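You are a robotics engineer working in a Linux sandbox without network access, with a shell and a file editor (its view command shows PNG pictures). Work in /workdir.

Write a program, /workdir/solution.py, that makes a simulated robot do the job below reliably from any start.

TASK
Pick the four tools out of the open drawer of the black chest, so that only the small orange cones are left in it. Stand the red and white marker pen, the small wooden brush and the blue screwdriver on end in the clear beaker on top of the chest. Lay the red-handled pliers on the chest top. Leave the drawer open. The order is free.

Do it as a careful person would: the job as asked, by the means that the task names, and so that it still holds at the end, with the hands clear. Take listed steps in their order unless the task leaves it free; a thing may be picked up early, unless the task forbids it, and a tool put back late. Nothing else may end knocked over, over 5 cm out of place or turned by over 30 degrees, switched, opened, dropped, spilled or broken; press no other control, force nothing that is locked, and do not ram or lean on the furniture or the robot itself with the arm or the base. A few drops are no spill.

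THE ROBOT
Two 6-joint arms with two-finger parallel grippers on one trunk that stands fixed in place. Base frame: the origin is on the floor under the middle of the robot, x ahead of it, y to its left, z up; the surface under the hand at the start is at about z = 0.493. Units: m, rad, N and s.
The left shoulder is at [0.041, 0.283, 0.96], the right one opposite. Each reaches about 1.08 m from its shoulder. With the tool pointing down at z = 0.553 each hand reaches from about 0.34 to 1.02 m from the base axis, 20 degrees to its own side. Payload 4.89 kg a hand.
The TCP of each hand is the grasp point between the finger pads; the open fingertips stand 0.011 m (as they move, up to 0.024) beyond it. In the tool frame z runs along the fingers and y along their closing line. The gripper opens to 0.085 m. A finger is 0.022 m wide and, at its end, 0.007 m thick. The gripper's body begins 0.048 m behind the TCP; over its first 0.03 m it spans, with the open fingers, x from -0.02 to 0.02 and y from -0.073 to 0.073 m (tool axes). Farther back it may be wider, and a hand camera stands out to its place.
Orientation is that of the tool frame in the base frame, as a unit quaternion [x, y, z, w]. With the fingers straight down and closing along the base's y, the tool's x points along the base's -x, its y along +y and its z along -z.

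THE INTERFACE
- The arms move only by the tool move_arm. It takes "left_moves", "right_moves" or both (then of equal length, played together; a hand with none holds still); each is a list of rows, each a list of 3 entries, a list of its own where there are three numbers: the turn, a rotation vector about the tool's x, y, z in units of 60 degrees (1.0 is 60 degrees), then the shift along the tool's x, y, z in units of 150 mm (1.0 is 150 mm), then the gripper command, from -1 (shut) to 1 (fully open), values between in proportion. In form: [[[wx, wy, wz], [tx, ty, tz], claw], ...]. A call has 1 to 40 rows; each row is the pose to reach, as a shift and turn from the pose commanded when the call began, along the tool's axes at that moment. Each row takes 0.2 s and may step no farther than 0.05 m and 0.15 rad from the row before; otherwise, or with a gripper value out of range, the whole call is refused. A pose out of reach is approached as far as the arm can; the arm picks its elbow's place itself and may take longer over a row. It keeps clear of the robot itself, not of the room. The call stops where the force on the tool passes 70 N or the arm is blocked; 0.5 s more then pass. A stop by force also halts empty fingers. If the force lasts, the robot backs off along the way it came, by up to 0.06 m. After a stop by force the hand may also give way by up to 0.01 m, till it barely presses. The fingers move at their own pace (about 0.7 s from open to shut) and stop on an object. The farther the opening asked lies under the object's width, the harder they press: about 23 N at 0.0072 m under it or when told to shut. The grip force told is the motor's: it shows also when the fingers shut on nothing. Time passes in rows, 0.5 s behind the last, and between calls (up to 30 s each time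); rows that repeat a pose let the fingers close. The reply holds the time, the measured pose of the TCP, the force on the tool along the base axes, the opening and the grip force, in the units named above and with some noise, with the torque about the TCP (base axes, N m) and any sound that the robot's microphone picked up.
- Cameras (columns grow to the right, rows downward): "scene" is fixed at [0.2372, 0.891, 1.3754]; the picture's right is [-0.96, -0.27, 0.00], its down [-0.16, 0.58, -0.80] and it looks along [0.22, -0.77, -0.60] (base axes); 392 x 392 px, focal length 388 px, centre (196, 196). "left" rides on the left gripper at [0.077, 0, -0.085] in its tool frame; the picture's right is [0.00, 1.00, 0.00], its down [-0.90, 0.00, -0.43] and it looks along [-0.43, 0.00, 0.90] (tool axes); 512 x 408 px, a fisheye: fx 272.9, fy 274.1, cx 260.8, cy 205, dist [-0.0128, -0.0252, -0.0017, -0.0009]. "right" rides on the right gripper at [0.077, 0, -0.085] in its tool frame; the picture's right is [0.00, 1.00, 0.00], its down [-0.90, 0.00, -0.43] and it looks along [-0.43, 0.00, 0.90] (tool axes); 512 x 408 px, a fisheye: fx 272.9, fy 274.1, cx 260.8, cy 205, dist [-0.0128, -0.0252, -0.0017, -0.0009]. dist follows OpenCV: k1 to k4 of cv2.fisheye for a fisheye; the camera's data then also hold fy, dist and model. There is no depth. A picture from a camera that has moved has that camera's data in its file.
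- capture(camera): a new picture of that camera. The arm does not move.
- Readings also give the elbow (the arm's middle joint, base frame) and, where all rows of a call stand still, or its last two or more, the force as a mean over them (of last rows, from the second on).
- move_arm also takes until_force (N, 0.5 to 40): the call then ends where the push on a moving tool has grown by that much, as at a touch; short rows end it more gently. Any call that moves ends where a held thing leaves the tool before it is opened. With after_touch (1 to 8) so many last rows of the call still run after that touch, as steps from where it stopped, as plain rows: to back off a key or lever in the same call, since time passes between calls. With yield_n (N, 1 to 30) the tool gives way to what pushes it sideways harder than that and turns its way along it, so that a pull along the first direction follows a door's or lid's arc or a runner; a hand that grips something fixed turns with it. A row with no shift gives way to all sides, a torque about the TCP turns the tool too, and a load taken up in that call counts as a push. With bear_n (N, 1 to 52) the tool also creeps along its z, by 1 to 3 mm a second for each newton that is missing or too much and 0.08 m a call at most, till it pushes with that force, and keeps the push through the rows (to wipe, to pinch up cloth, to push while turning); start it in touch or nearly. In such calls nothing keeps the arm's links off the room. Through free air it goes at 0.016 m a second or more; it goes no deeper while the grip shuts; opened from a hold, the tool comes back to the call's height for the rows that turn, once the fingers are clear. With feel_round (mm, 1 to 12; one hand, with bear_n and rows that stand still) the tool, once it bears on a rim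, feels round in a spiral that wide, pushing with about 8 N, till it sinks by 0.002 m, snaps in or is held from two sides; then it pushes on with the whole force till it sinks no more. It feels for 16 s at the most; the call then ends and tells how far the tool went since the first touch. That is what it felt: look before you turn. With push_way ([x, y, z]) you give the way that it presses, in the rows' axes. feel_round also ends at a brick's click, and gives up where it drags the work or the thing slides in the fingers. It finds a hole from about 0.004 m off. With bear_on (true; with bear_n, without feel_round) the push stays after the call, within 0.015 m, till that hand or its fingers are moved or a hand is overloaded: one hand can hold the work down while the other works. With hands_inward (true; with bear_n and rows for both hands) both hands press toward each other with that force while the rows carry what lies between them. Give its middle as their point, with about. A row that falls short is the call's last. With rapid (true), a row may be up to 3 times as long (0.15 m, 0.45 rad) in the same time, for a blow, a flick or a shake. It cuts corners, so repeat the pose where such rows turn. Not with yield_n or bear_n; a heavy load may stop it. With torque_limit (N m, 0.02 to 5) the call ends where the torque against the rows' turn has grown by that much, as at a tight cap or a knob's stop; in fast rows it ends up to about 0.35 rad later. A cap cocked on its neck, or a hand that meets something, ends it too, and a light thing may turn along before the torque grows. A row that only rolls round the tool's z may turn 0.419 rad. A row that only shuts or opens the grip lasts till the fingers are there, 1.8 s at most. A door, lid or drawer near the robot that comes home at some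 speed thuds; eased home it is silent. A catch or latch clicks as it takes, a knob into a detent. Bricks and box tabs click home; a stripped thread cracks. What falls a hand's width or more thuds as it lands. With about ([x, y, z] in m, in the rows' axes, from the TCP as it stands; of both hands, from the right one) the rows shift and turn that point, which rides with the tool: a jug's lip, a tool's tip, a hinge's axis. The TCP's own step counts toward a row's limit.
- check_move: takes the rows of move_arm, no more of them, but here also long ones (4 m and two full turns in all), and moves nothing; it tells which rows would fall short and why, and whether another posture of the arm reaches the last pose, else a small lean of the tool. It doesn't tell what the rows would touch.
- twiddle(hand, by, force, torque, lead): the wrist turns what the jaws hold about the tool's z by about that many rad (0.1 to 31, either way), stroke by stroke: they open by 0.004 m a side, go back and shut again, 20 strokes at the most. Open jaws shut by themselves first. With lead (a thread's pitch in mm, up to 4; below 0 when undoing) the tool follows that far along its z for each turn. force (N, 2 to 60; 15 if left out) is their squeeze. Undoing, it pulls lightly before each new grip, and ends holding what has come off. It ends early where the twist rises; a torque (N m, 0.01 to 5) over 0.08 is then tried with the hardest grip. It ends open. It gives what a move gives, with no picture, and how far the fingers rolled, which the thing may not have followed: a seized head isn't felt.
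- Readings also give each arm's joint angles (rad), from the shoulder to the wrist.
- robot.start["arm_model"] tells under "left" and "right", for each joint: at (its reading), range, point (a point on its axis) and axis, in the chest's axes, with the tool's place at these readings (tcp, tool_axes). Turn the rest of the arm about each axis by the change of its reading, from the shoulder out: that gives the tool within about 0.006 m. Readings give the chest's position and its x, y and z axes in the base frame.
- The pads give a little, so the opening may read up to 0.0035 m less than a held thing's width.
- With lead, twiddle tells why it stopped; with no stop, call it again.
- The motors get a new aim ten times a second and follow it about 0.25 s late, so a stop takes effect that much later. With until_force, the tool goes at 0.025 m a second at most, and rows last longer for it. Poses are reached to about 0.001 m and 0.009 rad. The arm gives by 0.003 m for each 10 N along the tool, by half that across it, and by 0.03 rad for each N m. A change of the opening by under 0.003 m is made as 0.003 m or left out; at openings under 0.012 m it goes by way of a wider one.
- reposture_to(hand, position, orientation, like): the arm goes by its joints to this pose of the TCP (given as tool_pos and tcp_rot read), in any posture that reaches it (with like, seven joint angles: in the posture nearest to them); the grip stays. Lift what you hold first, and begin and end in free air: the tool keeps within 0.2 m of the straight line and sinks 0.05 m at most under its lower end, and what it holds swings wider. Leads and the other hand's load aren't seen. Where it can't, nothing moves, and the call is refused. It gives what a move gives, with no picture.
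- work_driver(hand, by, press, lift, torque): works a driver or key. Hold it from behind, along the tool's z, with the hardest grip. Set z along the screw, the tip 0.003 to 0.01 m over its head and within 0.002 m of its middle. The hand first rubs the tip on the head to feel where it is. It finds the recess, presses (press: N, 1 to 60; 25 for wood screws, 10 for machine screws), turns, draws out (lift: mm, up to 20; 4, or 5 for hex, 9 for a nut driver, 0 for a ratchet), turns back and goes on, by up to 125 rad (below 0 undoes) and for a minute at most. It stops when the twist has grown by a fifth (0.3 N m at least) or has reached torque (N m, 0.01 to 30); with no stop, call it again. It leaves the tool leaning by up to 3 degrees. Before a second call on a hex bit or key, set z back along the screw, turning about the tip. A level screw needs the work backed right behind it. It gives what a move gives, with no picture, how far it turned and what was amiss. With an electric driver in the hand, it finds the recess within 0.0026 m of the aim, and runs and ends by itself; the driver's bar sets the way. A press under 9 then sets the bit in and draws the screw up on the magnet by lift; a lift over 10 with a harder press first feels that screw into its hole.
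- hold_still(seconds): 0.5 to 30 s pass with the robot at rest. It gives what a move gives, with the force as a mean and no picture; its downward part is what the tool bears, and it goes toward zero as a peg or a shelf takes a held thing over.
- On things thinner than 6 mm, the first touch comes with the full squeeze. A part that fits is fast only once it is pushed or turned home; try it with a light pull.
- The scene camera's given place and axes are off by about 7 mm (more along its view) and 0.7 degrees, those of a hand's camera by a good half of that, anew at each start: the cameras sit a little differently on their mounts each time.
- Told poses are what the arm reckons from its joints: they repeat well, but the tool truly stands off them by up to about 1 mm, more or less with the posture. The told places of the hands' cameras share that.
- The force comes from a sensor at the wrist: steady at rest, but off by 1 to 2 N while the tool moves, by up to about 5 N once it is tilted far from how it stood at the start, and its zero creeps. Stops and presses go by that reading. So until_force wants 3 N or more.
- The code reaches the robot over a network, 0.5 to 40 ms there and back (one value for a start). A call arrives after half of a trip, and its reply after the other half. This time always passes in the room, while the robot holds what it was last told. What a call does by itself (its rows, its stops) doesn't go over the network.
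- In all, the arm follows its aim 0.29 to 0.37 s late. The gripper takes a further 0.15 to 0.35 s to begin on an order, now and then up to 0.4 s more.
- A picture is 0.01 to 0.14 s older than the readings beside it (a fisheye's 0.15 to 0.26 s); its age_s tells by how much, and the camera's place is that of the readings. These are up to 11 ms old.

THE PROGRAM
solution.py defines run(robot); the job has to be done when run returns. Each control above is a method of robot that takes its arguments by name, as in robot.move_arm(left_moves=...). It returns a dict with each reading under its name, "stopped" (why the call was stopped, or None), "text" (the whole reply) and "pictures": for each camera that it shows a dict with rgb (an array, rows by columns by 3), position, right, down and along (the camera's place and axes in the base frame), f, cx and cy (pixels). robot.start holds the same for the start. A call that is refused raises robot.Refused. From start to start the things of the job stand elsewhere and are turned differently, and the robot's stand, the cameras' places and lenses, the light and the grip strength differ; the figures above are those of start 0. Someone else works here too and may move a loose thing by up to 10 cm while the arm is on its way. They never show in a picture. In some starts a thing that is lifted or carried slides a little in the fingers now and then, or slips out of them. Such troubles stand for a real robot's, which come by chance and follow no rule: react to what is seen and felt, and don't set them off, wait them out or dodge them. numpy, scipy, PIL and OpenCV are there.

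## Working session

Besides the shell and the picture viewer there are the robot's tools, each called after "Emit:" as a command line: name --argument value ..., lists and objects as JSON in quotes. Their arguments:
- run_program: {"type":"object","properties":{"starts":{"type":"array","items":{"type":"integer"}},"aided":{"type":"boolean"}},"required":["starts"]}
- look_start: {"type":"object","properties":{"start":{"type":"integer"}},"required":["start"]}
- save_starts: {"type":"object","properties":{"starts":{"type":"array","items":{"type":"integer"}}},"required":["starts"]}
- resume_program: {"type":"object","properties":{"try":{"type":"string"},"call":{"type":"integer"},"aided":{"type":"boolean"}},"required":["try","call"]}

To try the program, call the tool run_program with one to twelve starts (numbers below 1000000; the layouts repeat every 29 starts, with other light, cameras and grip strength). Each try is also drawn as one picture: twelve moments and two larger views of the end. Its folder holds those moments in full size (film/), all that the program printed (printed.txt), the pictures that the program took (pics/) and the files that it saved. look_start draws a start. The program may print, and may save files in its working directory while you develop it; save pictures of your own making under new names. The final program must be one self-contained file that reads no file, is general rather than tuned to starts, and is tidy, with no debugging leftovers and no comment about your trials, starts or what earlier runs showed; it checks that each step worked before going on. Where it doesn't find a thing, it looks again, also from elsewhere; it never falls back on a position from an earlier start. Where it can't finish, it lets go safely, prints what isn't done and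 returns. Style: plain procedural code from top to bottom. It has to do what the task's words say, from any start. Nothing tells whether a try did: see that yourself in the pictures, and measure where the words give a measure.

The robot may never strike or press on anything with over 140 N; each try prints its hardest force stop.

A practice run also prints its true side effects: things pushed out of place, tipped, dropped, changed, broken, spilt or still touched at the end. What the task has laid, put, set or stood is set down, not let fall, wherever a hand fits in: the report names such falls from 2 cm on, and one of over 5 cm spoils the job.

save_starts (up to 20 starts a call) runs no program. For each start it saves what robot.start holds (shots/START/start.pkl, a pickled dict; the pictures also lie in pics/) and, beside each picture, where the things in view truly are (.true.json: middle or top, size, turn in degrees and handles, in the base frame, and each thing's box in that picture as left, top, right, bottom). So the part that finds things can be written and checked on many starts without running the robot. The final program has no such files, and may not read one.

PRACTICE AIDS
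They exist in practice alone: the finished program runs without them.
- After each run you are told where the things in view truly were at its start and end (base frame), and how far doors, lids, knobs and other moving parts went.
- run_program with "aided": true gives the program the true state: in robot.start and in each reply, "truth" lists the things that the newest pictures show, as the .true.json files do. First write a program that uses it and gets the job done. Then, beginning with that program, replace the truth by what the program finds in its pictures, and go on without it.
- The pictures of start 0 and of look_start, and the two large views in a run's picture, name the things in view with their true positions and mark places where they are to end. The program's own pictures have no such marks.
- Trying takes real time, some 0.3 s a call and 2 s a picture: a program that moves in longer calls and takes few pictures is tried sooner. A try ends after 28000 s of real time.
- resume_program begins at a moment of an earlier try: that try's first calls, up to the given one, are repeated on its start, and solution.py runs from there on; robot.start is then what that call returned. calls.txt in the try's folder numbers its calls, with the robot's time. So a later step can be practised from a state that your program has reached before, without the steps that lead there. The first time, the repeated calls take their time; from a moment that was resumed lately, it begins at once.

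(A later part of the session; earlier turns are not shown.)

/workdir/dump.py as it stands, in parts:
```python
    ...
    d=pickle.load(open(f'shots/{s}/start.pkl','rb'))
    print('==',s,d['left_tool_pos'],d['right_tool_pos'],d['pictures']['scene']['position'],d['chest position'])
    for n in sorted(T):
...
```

View /workdir/v/a.png

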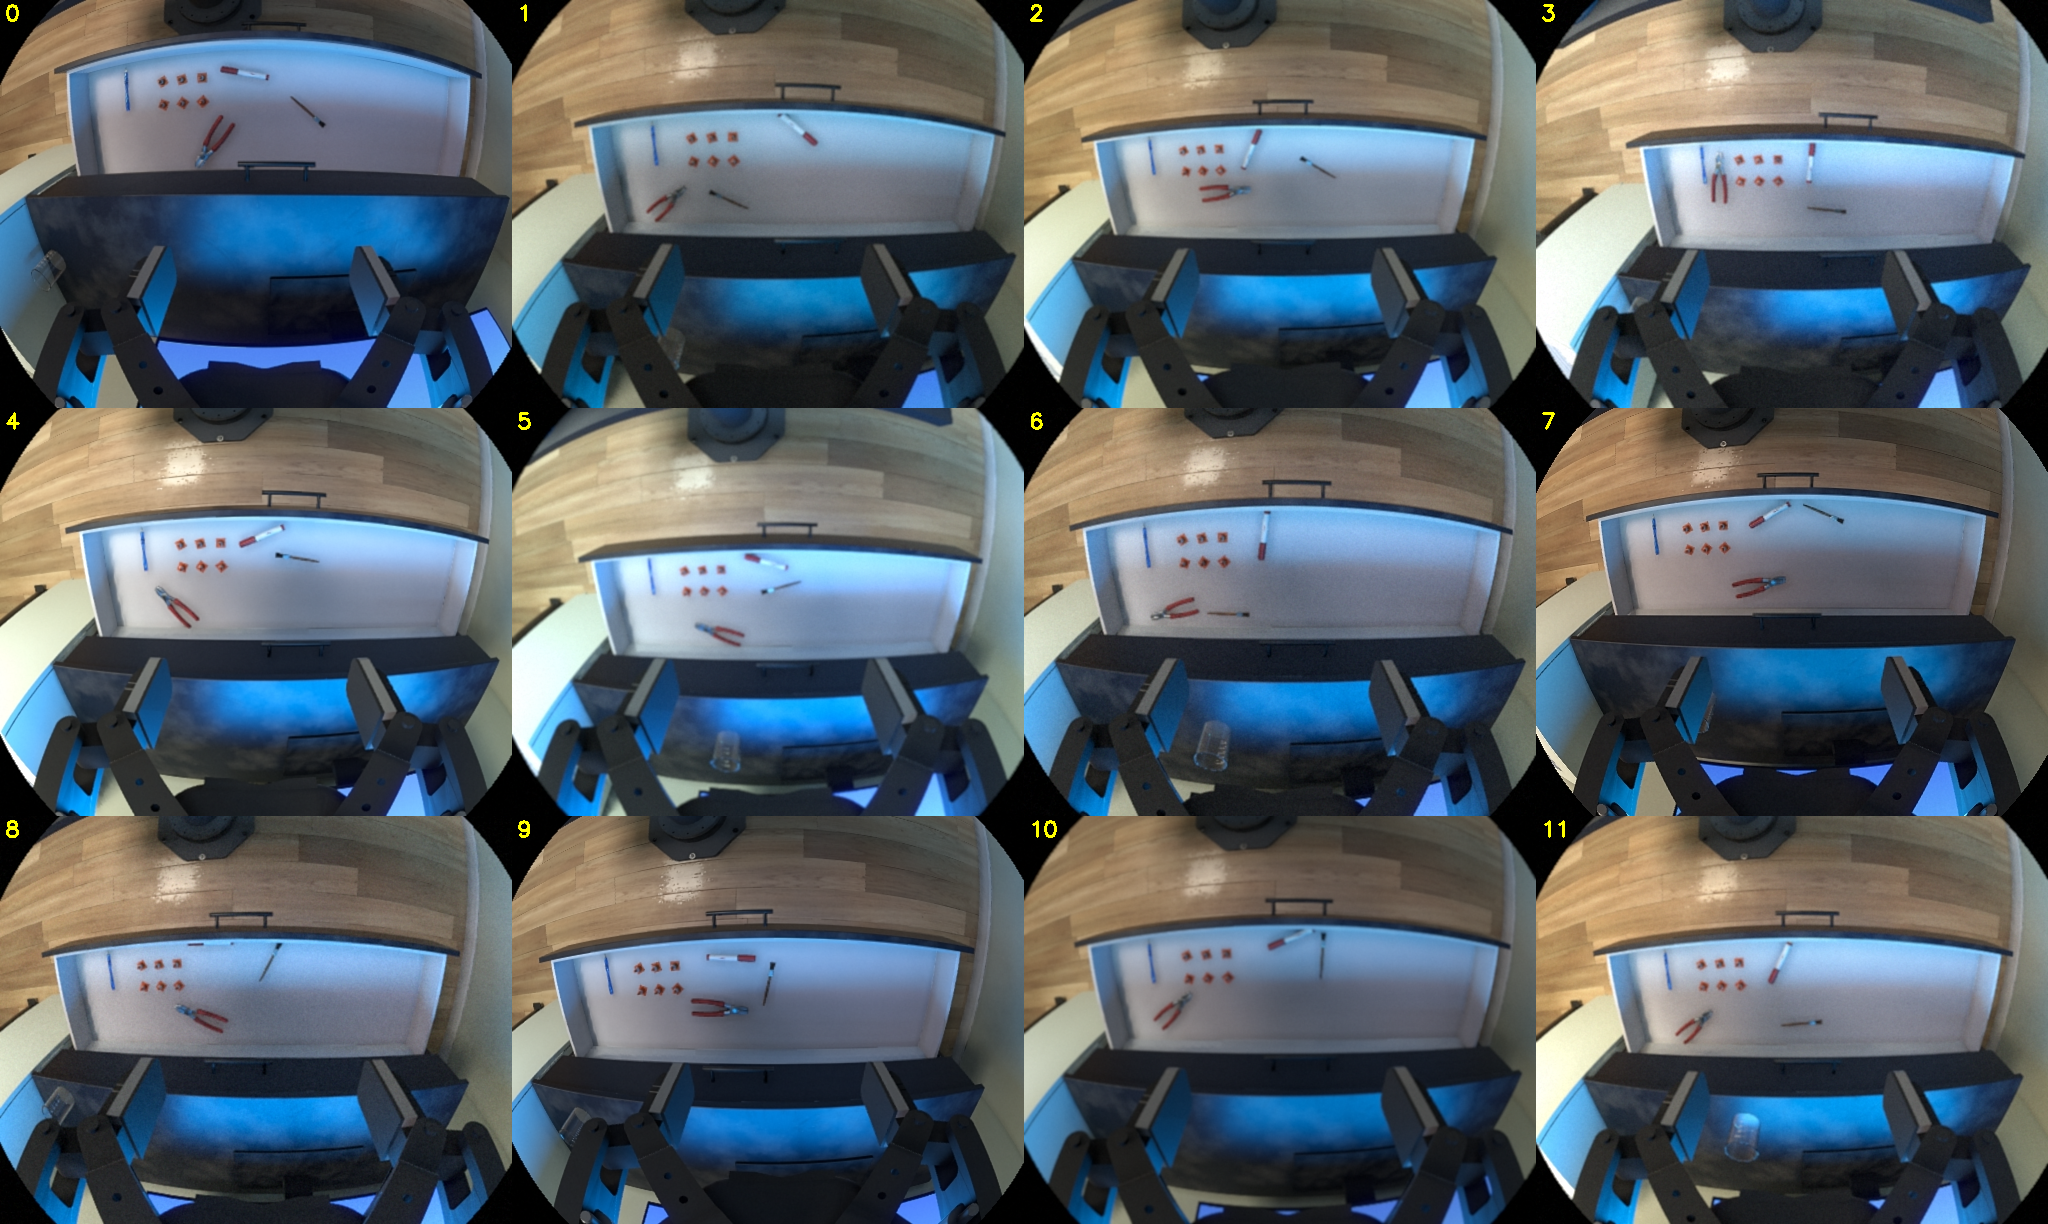

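View /workdir/v/c.png

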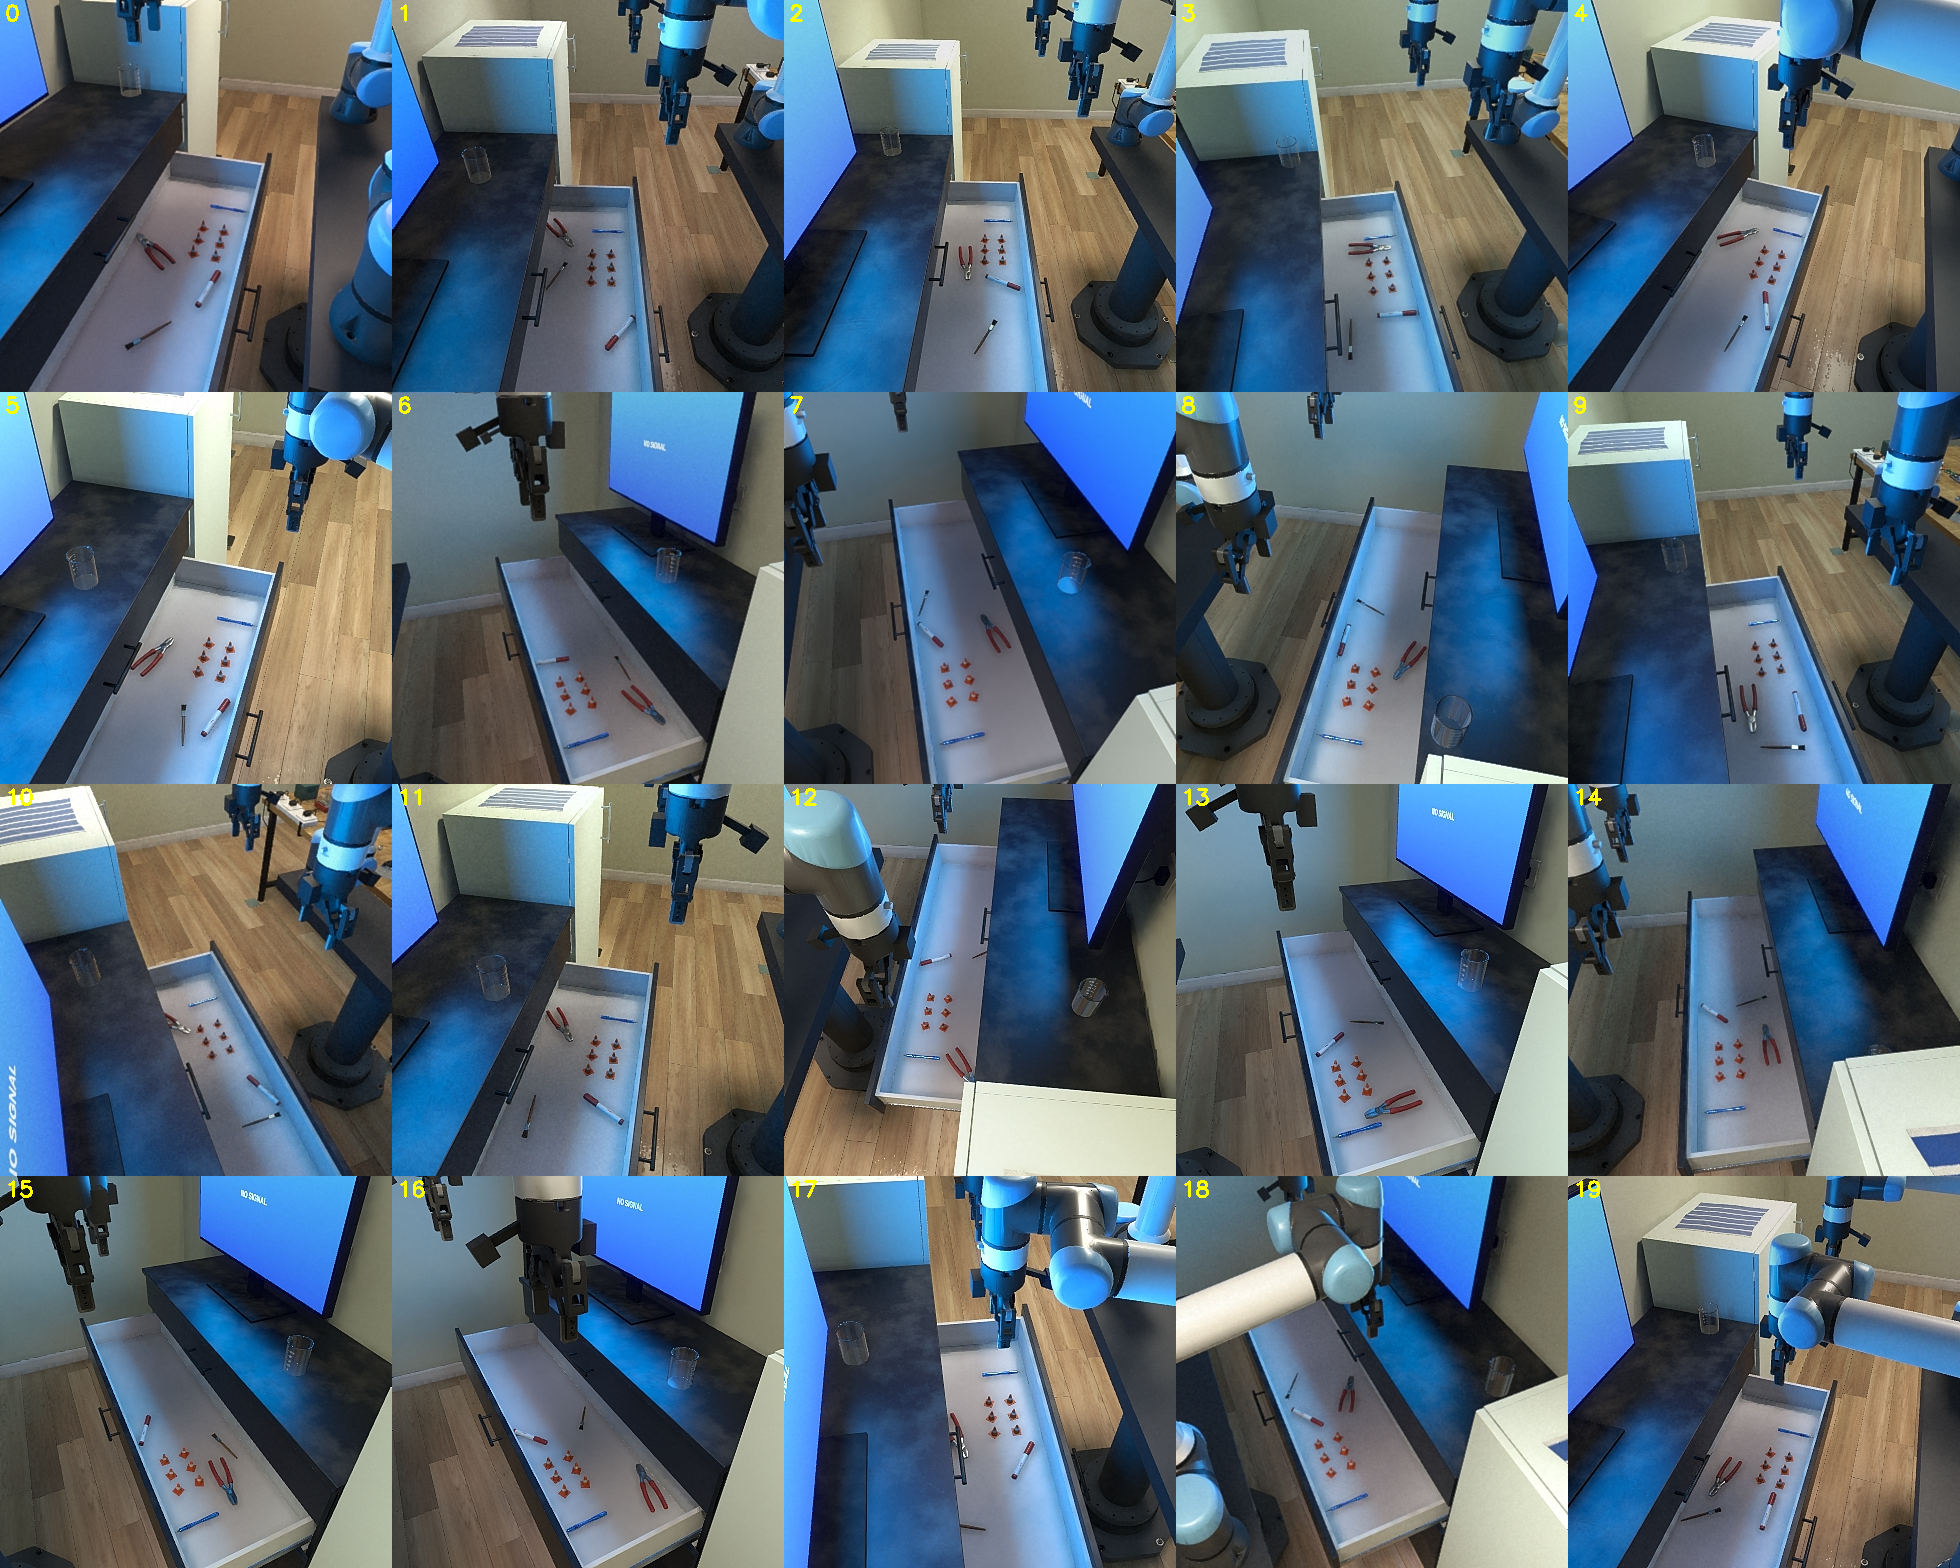

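```bash
cd /workdir; cat > lib.py <<'E'
import numpy as np, cv2, json, pickle
from scipy.spatial.transform import Rotation as Rot
def project(cam, P):
    d = np.asarray(P, float) - cam["position"]
    x, y, z = d @ np.asarray(cam["right"]), d @ np.asarray(cam["down"]), d @ np.asarray(cam["along"])
    if "dist" in cam:
        r = np.maximum(np.hypot(x, y), 1e-9); t = np.arctan2(r, z); k = cam["dist"]; t2=t*t
        s = t * (1 + t2*(k[0] + t2*(k[1] + t2*(k[2] + t2*k[3])))) / r
        s = np.where(t<1.35,s,1e3/r)
    else:
        s = 1 / np.maximum(z, 1e-6)
    return np.stack([cam["cx"] + cam["f"] * x * s, cam["cy"] + cam.get("fy", cam["f"]) * y * s], -1)
def ray(cam, uv):
    uv=np.asarray(uv,float)
    x=(uv[...,0]-cam['cx'])/cam['f']; y=(uv[...,1]-cam['cy'])/cam.get('fy',cam['f'])
    if 'dist' in cam:
        td=np.maximum(np.hypot(x,y),1e-9); t=td.copy(); k=cam['dist']
        for _ in range(12):
            t2=t*t; t=td/(1 + t2*(k[0] + t2*(k[1] + t2*(k[2] + t2*k[3]))))
        x,y,z=x/td*np.sin(t),y/td*np.sin(t),np.cos(t)
    else: z=np.ones_like(x)
    d=x[...,None]*np.asarray(cam['right'])+y[...,None]*np.asarray(cam['down'])+z[...,None]*np.asarray(cam['along'])
    return d/np.linalg.norm(d,axis=-1,keepdims=True)
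def onz(cam,uv,z):
    d=ray(cam,uv); p=np.asarray(cam['position'])
    return p+d*((z-p[2])/d[...,2])[...,None]
def tri(obs):
    A=np.zeros((3,3));b=np.zeros(3)
    for cam,uv in obs:
        d=ray(cam,uv); M=np.eye(3)-np.outer(d,d); A+=M; b+=M@cam['position']
    p=np.linalg.solve(A,b)
    return p.round(4),[float(np.linalg.norm(project(c,p)-uv).round(1)) for c,uv in obs]
def load(path):
    c=json.load(open(path.replace('.png','.json'))); c={k:(np.array(v) if isinstance(v,list) else v) for k,v in c.items()}
    c['rgb']=cv2.imread(path)[...,::-1].copy(); return c
def shot(s): return pickle.load(open(f'/workdir/shots/{s}/start.pkl','rb'))
def truth(s):
    T={}
    for c in ['scene','left','right']:
        for t in json.load(open(f'/workdir/shots/{s}/pics/000_{c}.true.json'))['things']: T[t['name']]=t
    return T
def save(name,im): cv2.imwrite(f'/workdir/v/{name}.png',np.ascontiguousarray(im[...,::-1] if im.ndim==3 else im))
def montage(ims,n):
    h=max(i.shape[0] for i in ims); w=max(i.shape[1] for i in ims)
    ims=[np.pad(i if i.ndim==3 else np.dstack([i]*3),((0,h-i.shape[0]),(0,w-i.shape[1]),(0,0))) for i in ims]
    while len(ims)%n: ims.append(np.zeros_like(ims[0]))
    return np.vstack([np.hstack(ims[i:i+n]) for i in range(0,len(ims),n)])
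def gamma(im,g=0.6): return (255*(im/255.)**g).astype(np.uint8)
def drawbox(im,cam,lo,hi,col,k=1):
    import itertools
    for ax in range(3):
        o=[a for a in range(3) if a!=ax]
        for s in itertools.product([0,1],repeat=2):
            P=np.zeros((40,3)); P[:,ax]=np.linspace(lo[ax],hi[ax],40)
            for a,b in zip(o,s): P[:,a]=(lo,hi)[b][a]
            uv=(project(cam,P)+0.5)*k-0.5
            for a,b in zip(uv[:-1],uv[1:]):
                if np.abs(a).max()<3000 and np.abs(b).max()<3000: cv2.line(im,tuple((a*16).astype(int)),tuple((b*16).astype(int)),col,1,cv2.LINE_AA,4)
E
cat > solution.py <<'E'
import numpy as np, pickle
from scipy.spatial.transform import Rotation as Rot
S={}
def pose(h):
    r=S['r']; return np.array(r[h+'_tool_pos']),Rot.from_quat(r[h+'_tcp_rot']).as_matrix()
def go(robot,h,p,R,claw=1,**kw):
    p0,R0=pose(h); w=Rot.from_matrix(R0.T@R).as_rotvec(); t=R0.T@(np.array(p)-p0)
    n=int(max(np.linalg.norm(t)/0.04,np.linalg.norm(w)/0.13))+1
    rows=[[list(w*k/n/(np.pi/3)),list(t*k/n/0.15),claw] for k in range(1,n+1)]
    S['r']=r=robot.move_arm(**{h+'_moves':rows+[rows[-1]]},**kw)
    print(h,np.round(p,3),r[h+'_tool_pos'],r['stopped'],list(r.get('pictures',{})),r[h+'_joint angles'],r['time'])
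    return r
D=np.diag([-1.,1,-1])
def ori(yaw=0,pitch=0,roll=0):
    return Rot.from_euler('z',yaw,degrees=True).as_matrix()@Rot.from_euler('y',-pitch,degrees=True).as_matrix()@Rot.from_euler('x',roll,degrees=True).as_matrix()@D
def run(robot):
    S['r']=robot.start
    print(robot.start['truth'])
    r=go(robot,'left',[0.6,0.35,0.95],ori(0,0)); print(r['text'])
    c=robot.capture(camera='left'); print({k:v for k,v in c.items() if k!='pictures'})
    go(robot,'left',[0.55,0.35,0.8],ori(0,35)); robot.capture(camera='left')
    go(robot,'left',[0.7,0.25,0.72],ori(0,0)); robot.capture(camera='left')
    go(robot,'left',[0.55,0.45,0.95],ori(0,40)); robot.capture(camera='left')
    go(robot,'right',[0.7,-0.1,0.72],ori(0,0)); robot.capture(camera='right')
    go(robot,'right',[0.55,-0.15,0.8],ori(0,35)); robot.capture(camera='right')
    go(robot,'right',[0.65,-0.15,1.05],ori(0,35)); robot.capture(camera='right')
    go(robot,'right',[0.9,-0.1,1.05],ori(0,35)); robot.capture(camera='right')
    go(robot,'right',[0.98,-0.06,1.05],ori(0,35)); robot.capture(camera='right')
    go(robot,'right',[0.6,-0.1,0.95],ori(0,0))
    go(robot,'left',[0.58,0.12,0.95],ori(-90,70)); robot.capture(camera='left')
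    go(robot,'right',[0.6,-0.1,0.95],ori(90,0),-1); robot.capture(camera='left');robot.capture(camera='right')
    go(robot,'right',[0.6,-0.1,0.95],ori(90,0),-0.2); robot.capture(camera='left');robot.capture(camera='right')
    go(robot,'right',[0.6,-0.1,0.95],ori(90,0),1); robot.capture(camera='left');robot.capture(camera='scene')
E
```

```text
(no output)
```

Emit:
run_program --starts '[13]' --aided true

```text
start 13: the program ran to its end; ended at 34 s after 30 calls; force stops 0; side effects: none; picture: runs/004_start13/film.png
truly, at the start (base frame, m): precision screwdriver middle [0.618, -0.185, 0.5], turned -90.0 degrees; lab beaker middle [0.977, -0.058, 0.867], turned -79.0 degrees; dusting brush middle [0.771, 0.245, 0.498], turned -22.0 degrees; marker pen middle [0.615, 0.164, 0.502], turned 37.0 degrees; pliers middle [0.732, -0.133, 0.501], turned -174.0 degrees; black chest top top [1.055, 0.255, 0.82], turned -90.0 degrees
truly, at the end (base frame, m): precision screwdriver middle [0.618, -0.185, 0.5], turned -90.0 degrees; lab beaker middle [0.977, -0.058, 0.867], turned -79.0 degrees; dusting brush middle [0.771, 0.245, 0.498], turned -22.0 degrees; marker pen middle [0.615, 0.164, 0.502], turned 37.0 degrees; pliers middle [0.732, -0.133, 0.501], turned -174.0 degrees; black chest top top [1.055, 0.255, 0.82], turned -90.0 degrees; track cone middle [0.609, -0.065, 0.512], turned -64.0 degrees; second black chest drawer middle [0.647, 0.255, 0.526], slid to 0.34 (shut 0.0, open 0.343)
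truly, parts that move: second black chest drawer slides from 0 (shut) to 343 (open) mm: 340 at the start, 340 to 340 on the way, 340 at the end; top black chest drawer slides from 0 (shut) to 343 (open) mm: 0 at the start, 0 to 0 on the way, 0 at the end; screwdriver swivel top turns from 0 (shut) to 360 (open) degrees: 0 at the start, 0 to 0 on the way, 0 at the end
n': '', 'truth': [{'name': 'precision screwdriver', 'centre': [0.618, -0.185, 0.5], 'size': [0.012, 0.012, 0.113], 'yaw': -90.0, 'tilt': 90, 'foot_top_z': [0.493, 0.506]}, {'name': 'lab beaker', 'centre': [0.977, -0.058, 0.867], 'size': [0.075, 0.071, 0.095], 'yaw': -79.0, 'tilt': 0, 'foot_top_z': [0.82, 0.915]}, {'name': 'dusting brush', 'centre': [0.771, 0.245, 0.498], 'size': [0.13, 0.014, 0.008], 'yaw': -22.0, 'tilt': 0, 'foot_top_z': [0.493, 0.502]}, {'name': 'marker pen', 'centre': [0.615, 0.164, 0.502], 'size': [0.135, 0.02, 0.018], 'yaw': 37.0, 'tilt': 0, 'foot_top_z': [0.493, 0.511]}, {'name': 'pliers', 'centre': [0.732, -0.133, 0.501], 'size': [0.173, 0.04, 0.016], 'yaw': -174.0, 'tilt': 1, 'foot_top_z': [0.492, 0.51], 'handles': [[0.773, -0.136, 0.5]]}, {'name': 'black chest top', 'top': [1.055, 0.255, 0.82], 'size': [1.288, 0.438], 'yaw': -90.0}, {'name': 'second black chest drawer', 'centre': [0.647, 0.255, 0.526], 'handles': [[0.464, 0.255, 0.547]], 'moves': 'slides', 'axis': [-1.0, 0.0, 0.0], 'now': 0.34, 'shut_open': [0.0, 0.343]}]}
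left [0.55 0.35 0.8 ] [0.5505, 0.3495, 0.8008] None [] [-0.185, 0.503, 0.0, 2.52, 3.622, 1.466, -0.152] 4.5
left [0.7  0.25 0.72] [0.7004, 0.2503, 0.7203] None [] [0.058, 0.775, 0.0, 1.672, 2.45, 1.576, 0.058] 6.4
left [0.55 0.45 0.95] [0.5499, 0.4505, 0.9489] None [] [-0.503, -0.031, 0.0, 2.512, 3.11, 1.253, -0.398] 9.2
right [ 0.7  -0.1   0.72] [0.7, -0.1003, 0.72] None [] [0.274, 0.862, 0.0, 1.484, 2.346, 1.571, 0.276] 12.9
right [ 0.55 -0.15  0.8 ] [0.5502, -0.1498, 0.8002] None [] [0.346, 0.564, 0.0, 2.29, 3.435, 1.763, 0.286] 14.8
right [ 0.65 -0.15  1.05] [0.6496, -0.1499, 1.0503] None [] [0.283, 0.188, 0.0, 1.873, 2.653, 1.733, 0.237] 17.1
right [ 0.9  -0.1   1.05] [0.8998, -0.0998, 1.0498] None [] [0.255, 0.756, 0.0, 1.012, 2.365, 1.717, 0.206] 19.5
right [ 0.98 -0.06  1.05] [0.9803, -0.0599, 1.0499] None [] [0.276, 1.089, 0.0, 0.391, 2.073, 1.73, 0.225] 21.0
right [ 0.6  -0.1   0.95] [0.5989, -0.0991, 0.951] None [] [0.321, 0.377, 0.0, 1.62, 1.995, 1.569, 0.323] 23.9
left [0.58 0.12 0.95] [0.5807, 0.1204, 0.9502] None [] [-0.12, 0.367, 0.0, 2.047, 2.096, 0.367, -1.911] 27.4
right [ 0.6  -0.1   0.95] [0.6004, -0.0999, 0.95] None [] [0.319, 0.377, 0.0, 1.623, 2.002, 1.569, -1.251] 30.9
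right [ 0.6  -0.1   0.95] [0.6003, -0.0998, 0.95] None [] [0.319, 0.377, 0.0, 1.623, 2.002, 1.569, -1.251] 32.1
right [ 0.6  -0.1   0.95] [0.5995, -0.1, 0.9499] None [] [0.321, 0.377, 0.0, 1.621, 1.998, 1.574, -1.25] 33.9
```

```bash
cd /workdir; ls runs/004_start13 runs/004_start13/pics | tr '\n' ' '; cat runs/004_start13/printed.txt | sed -n 2,22p | cut -c1-400; python3 -c "
from lib import *
import glob
fs=sorted(glob.glob('runs/004_start13/pics/*.png'))
fs=[f for f in fs if '000_' not in f]
ims=[]
for f in fs:
    i=gamma(load(f)['rgb'],0.7); cv2.putText(i,f.split('/')[-1],(5,20),0,0.6,(255,255,0),2); ims.append(i)
save('a',montage(ims[:9],3)); save('b',montage(ims[9:],3))
"
```

```text
runs/004_start13: calls.txt film film.png pics printed.txt solution.py  runs/004_start13/pics: 000_left.json 000_left.png 000_right.json 000_right.png 000_scene.json 000_scene.png 002_left.json 002_left.png 004_left.json 004_left.png 007_left.json 007_left.png 009_left.json 009_left.png 012_right.json 012_right.png 014_right.json 014_right.png 016_right.json 016_right.png 019_right.json 019_right.png 021_right.json 021_right.png 025_left.json 025_left.png 027_left.json 027_left.png 028_right.json 028_right.png 030_left.json 030_left.png 031_right.json 031_right.png 034_left.json 034_left.png 035_scene.json 035_scene.png left [0.6  0.35 0.95] [0.5994, 0.3507, 0.9493] None [] [-0.122, 0.194, 0.0, 1.869, 2.063, 1.569, -0.122] 2.6
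time: 2.6
left_tool_pos: [0.5994, 0.3507, 0.9493]
left_tcp_rot: [0.001, 1.0, -0.001, 0.0]
left_ft_force: [0.0, 0.2, 0.5]
left_moment: [-0.02, 0.0, 0.01]
left_gripper_width: 0.0853
left_finger_force: 0.0
left_joint angles: [-0.122, 0.194, 0.0, 1.869, 2.063, 1.569, -0.122]
left_elbow: [0.1422, 0.423, 1.3769]
right_tool_pos: [0.5076, -0.2386, 1.1879]
right_tcp_rot: [0.0, 1.0, 0.0, 0.0]
right_ft_force: [0.2, -0.6, 0.4]
right_moment: [0.08, 0.02, -0.01]
right_gripper_width: 0.0853
right_finger_force: 0.1
right_joint angles: [0.105, -0.059, 0.0, 1.513, 1.454, 1.571, 0.105]
right_elbow: [0.034, -0.4161, 1.3839]
left joints allow a turn about the tool's z of: [2.793, -3.142]
chest position: [-0.0, -0.0, 0.9599]
chest axes: [[1.0, 0.0, 0.0], [0.0, 1.0, 0.0], [0.0, 0.0, 1.0]]
```

View /workdir/v/a.png

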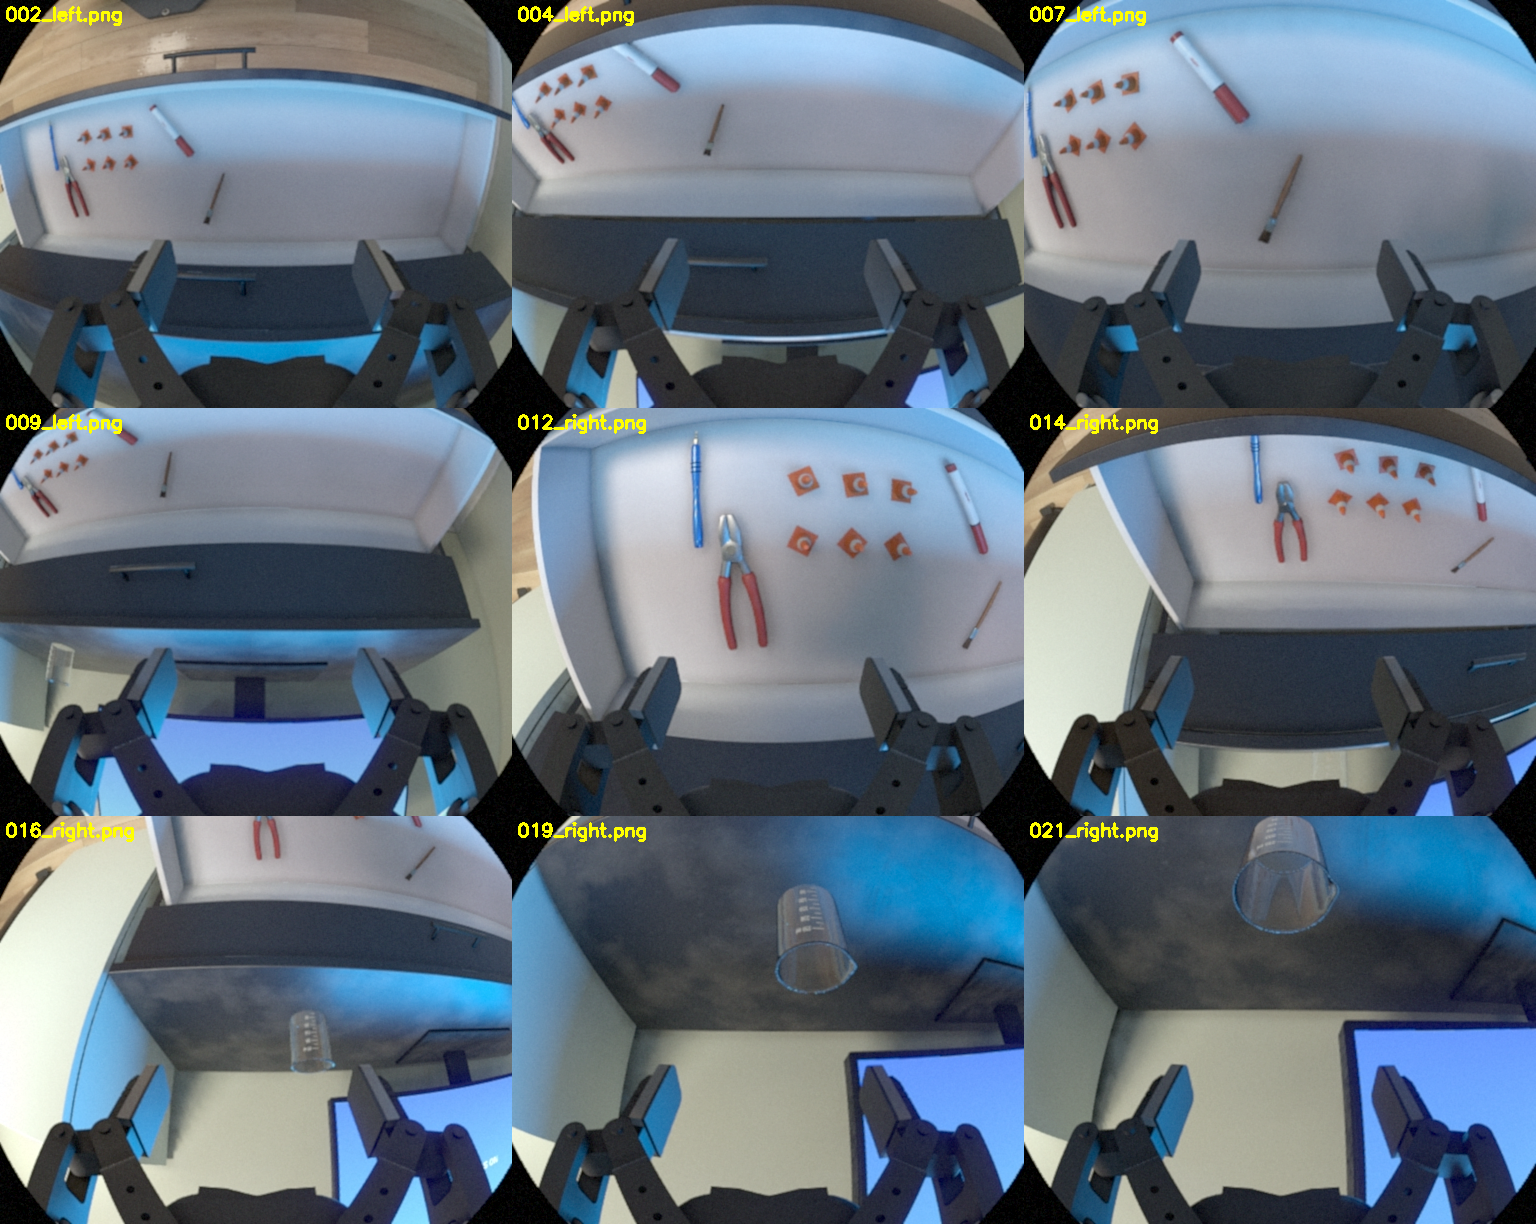

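View /workdir/v/b.png

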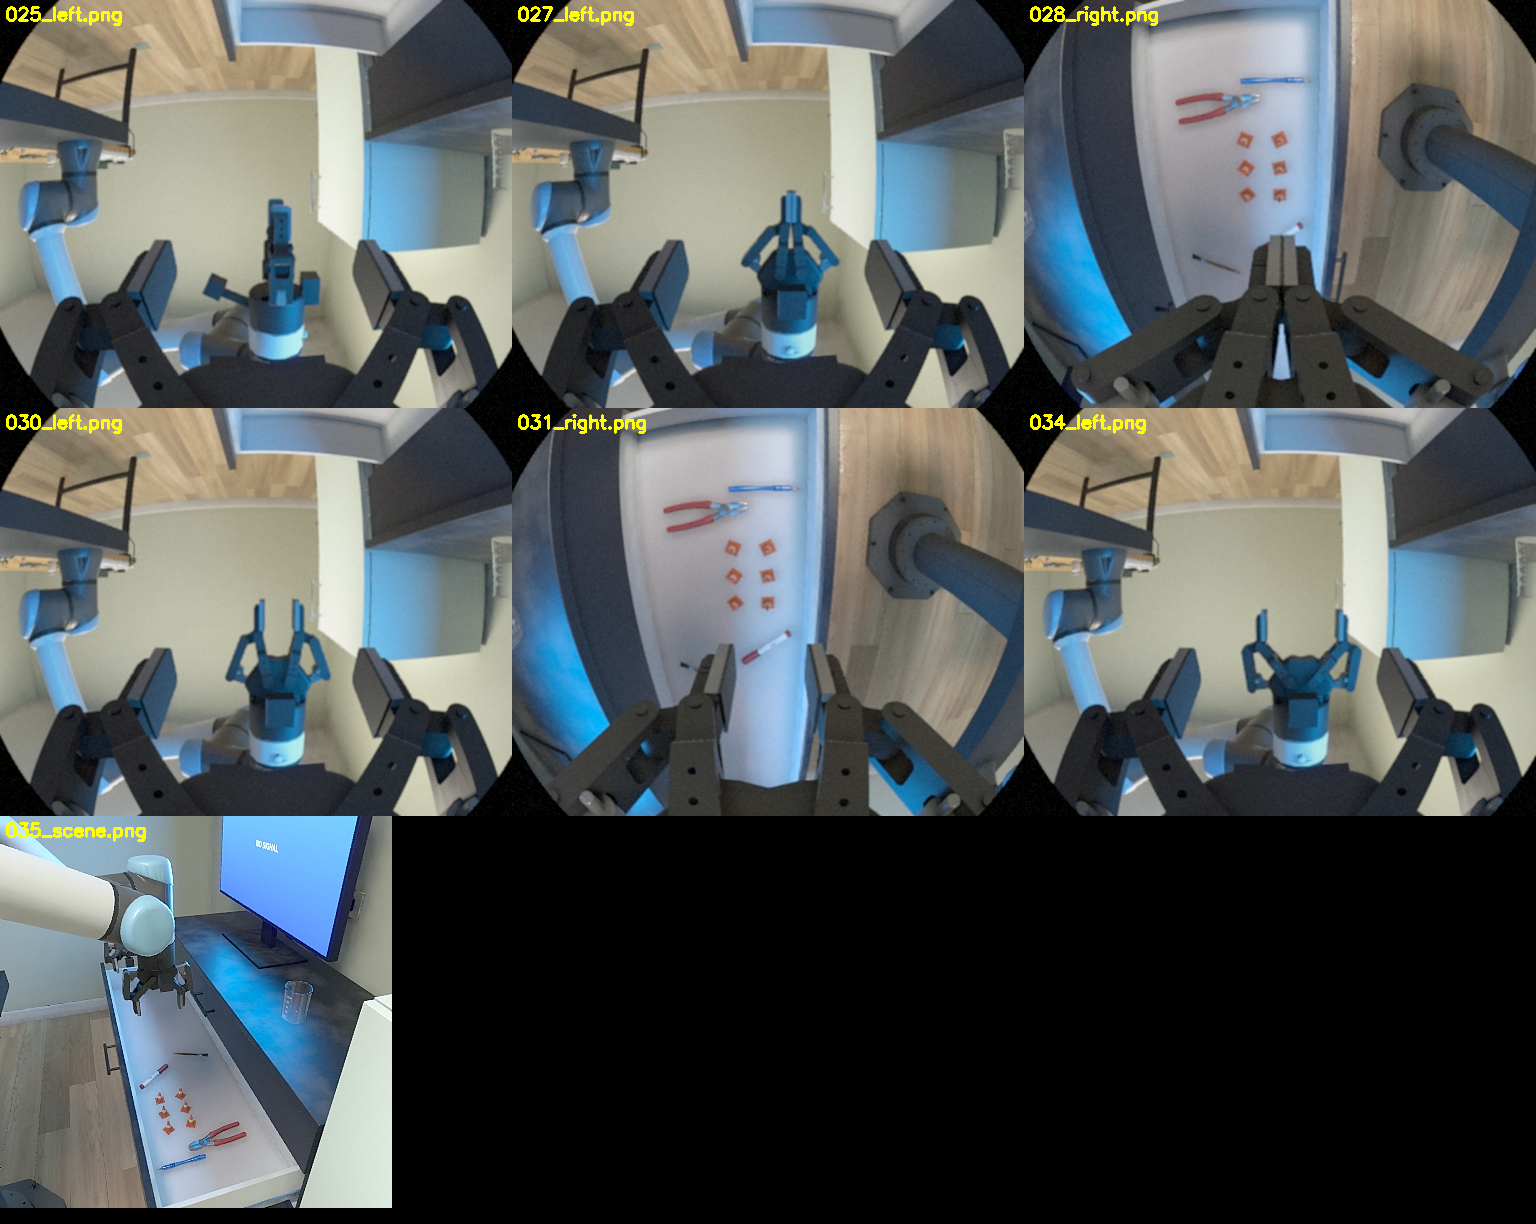

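```bash
cd /workdir; cat > m1.py <<'E'
from lib import *
L=lambda n: load(f'runs/004_start13/pics/{n}.png')
c={n[:3]:L(n) for n in ['002_left','004_left','007_left','009_left','012_right','014_right','016_right','019_right','021_right','025_left','027_left','028_right','030_left','031_right','034_left','035_scene']}
def t(name,*o): print(name,*tri([(c[a],np.array(b,float)) for a,b in o]))
t('back right floor',('012',(113,275)),('014',(173,175)),('016',(183,82)))
print(onz(c['012'],(80,41),0.493))
t('front right top',('012',(29,39)),('014',(71,58)))
t('back left floor',('004',(460,178)),('009',(414,112)),('002',(446,238)))
t('top back right',('016',(175,255)),('019',(124,211)),('021',(93,191)))
t('monitor right low',('016',(330,283)),('019',(334,237)),('021',(316,205)))
t('mon base front right',('016',(395,244)),('019',(423,204)),('021',(425,181)))
t('mon base front right2',('016',(427,215)),('019',(466,143)),('021',(479,104)))
t('handle right',('009',(110,161)),('014',(446,259)),('016',(430,118)))
t('cab',('016',(65,304)),('025',(359,251)),('035',(367,183)))
for k in ['025','027','034']:
    im=gamma(c[k]['rgb'],0.6)
    # ortho view on plane y=-0.1
    X,Z=np.meshgrid(np.arange(0.46,0.74,0.0005),np.arange(1.23,0.9,-0.0005))
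    uv=project(c[k],np.dstack([X,0*X-0.1,Z])).astype(np.float32)
    o=cv2.remap(im,uv[...,0],uv[...,1],cv2.INTER_CUBIC)
    for i in range(0,o.shape[1],40): o[:,i,0]=200; cv2.putText(o,f'{(i*0.0005-0.14)*1000:.0f}',(i,12),0,0.35,(255,0,0))
    for i in range(0,o.shape[0],40): o[i,:,0]=200; cv2.putText(o,f'{(0.28-i*0.0005)*1000:.0f}',(0,i),0,0.35,(255,0,0))
    c[k]['o']=o
    print(c[k]['position'])
save('a',montage([c[k]['o'] for k in ['025','027','034']],3))
E
python3 m1.py
```

```text
back right floor [ 0.9241 -0.3543  0.4767] [6.8, 3.9, 4.0]
[ 0.53332387 -0.33760135  0.493     ]
front right top [ 0.5318 -0.3408  0.6003] [1.5, 1.7]
back left floor [0.8732 0.8509 0.5036] [2.2, 3.3, 4.7]
top back right [ 1.2663 -0.3993  0.8218] [1.7, 0.9, 1.6]
monitor right low [ 1.093  -0.0072  0.9478] [0.7, 1.4, 0.3]
mon base front right [1.2312 0.2474 0.8172] [1.2, 1.5, 0.3]
mon base front right2 [1.026  0.2334 0.8261] [0.4, 3.2, 3.1]
handle right [0.8166 0.1705 0.7153] [7.4, 1.3, 6.5]
cab [ 0.8345 -0.4039  1.0795] [18.3, 3.6, 16.0]
[0.5804 0.2257 0.9076]
[0.5802 0.2258 0.9077]
[0.5802 0.2257 0.9077]
```

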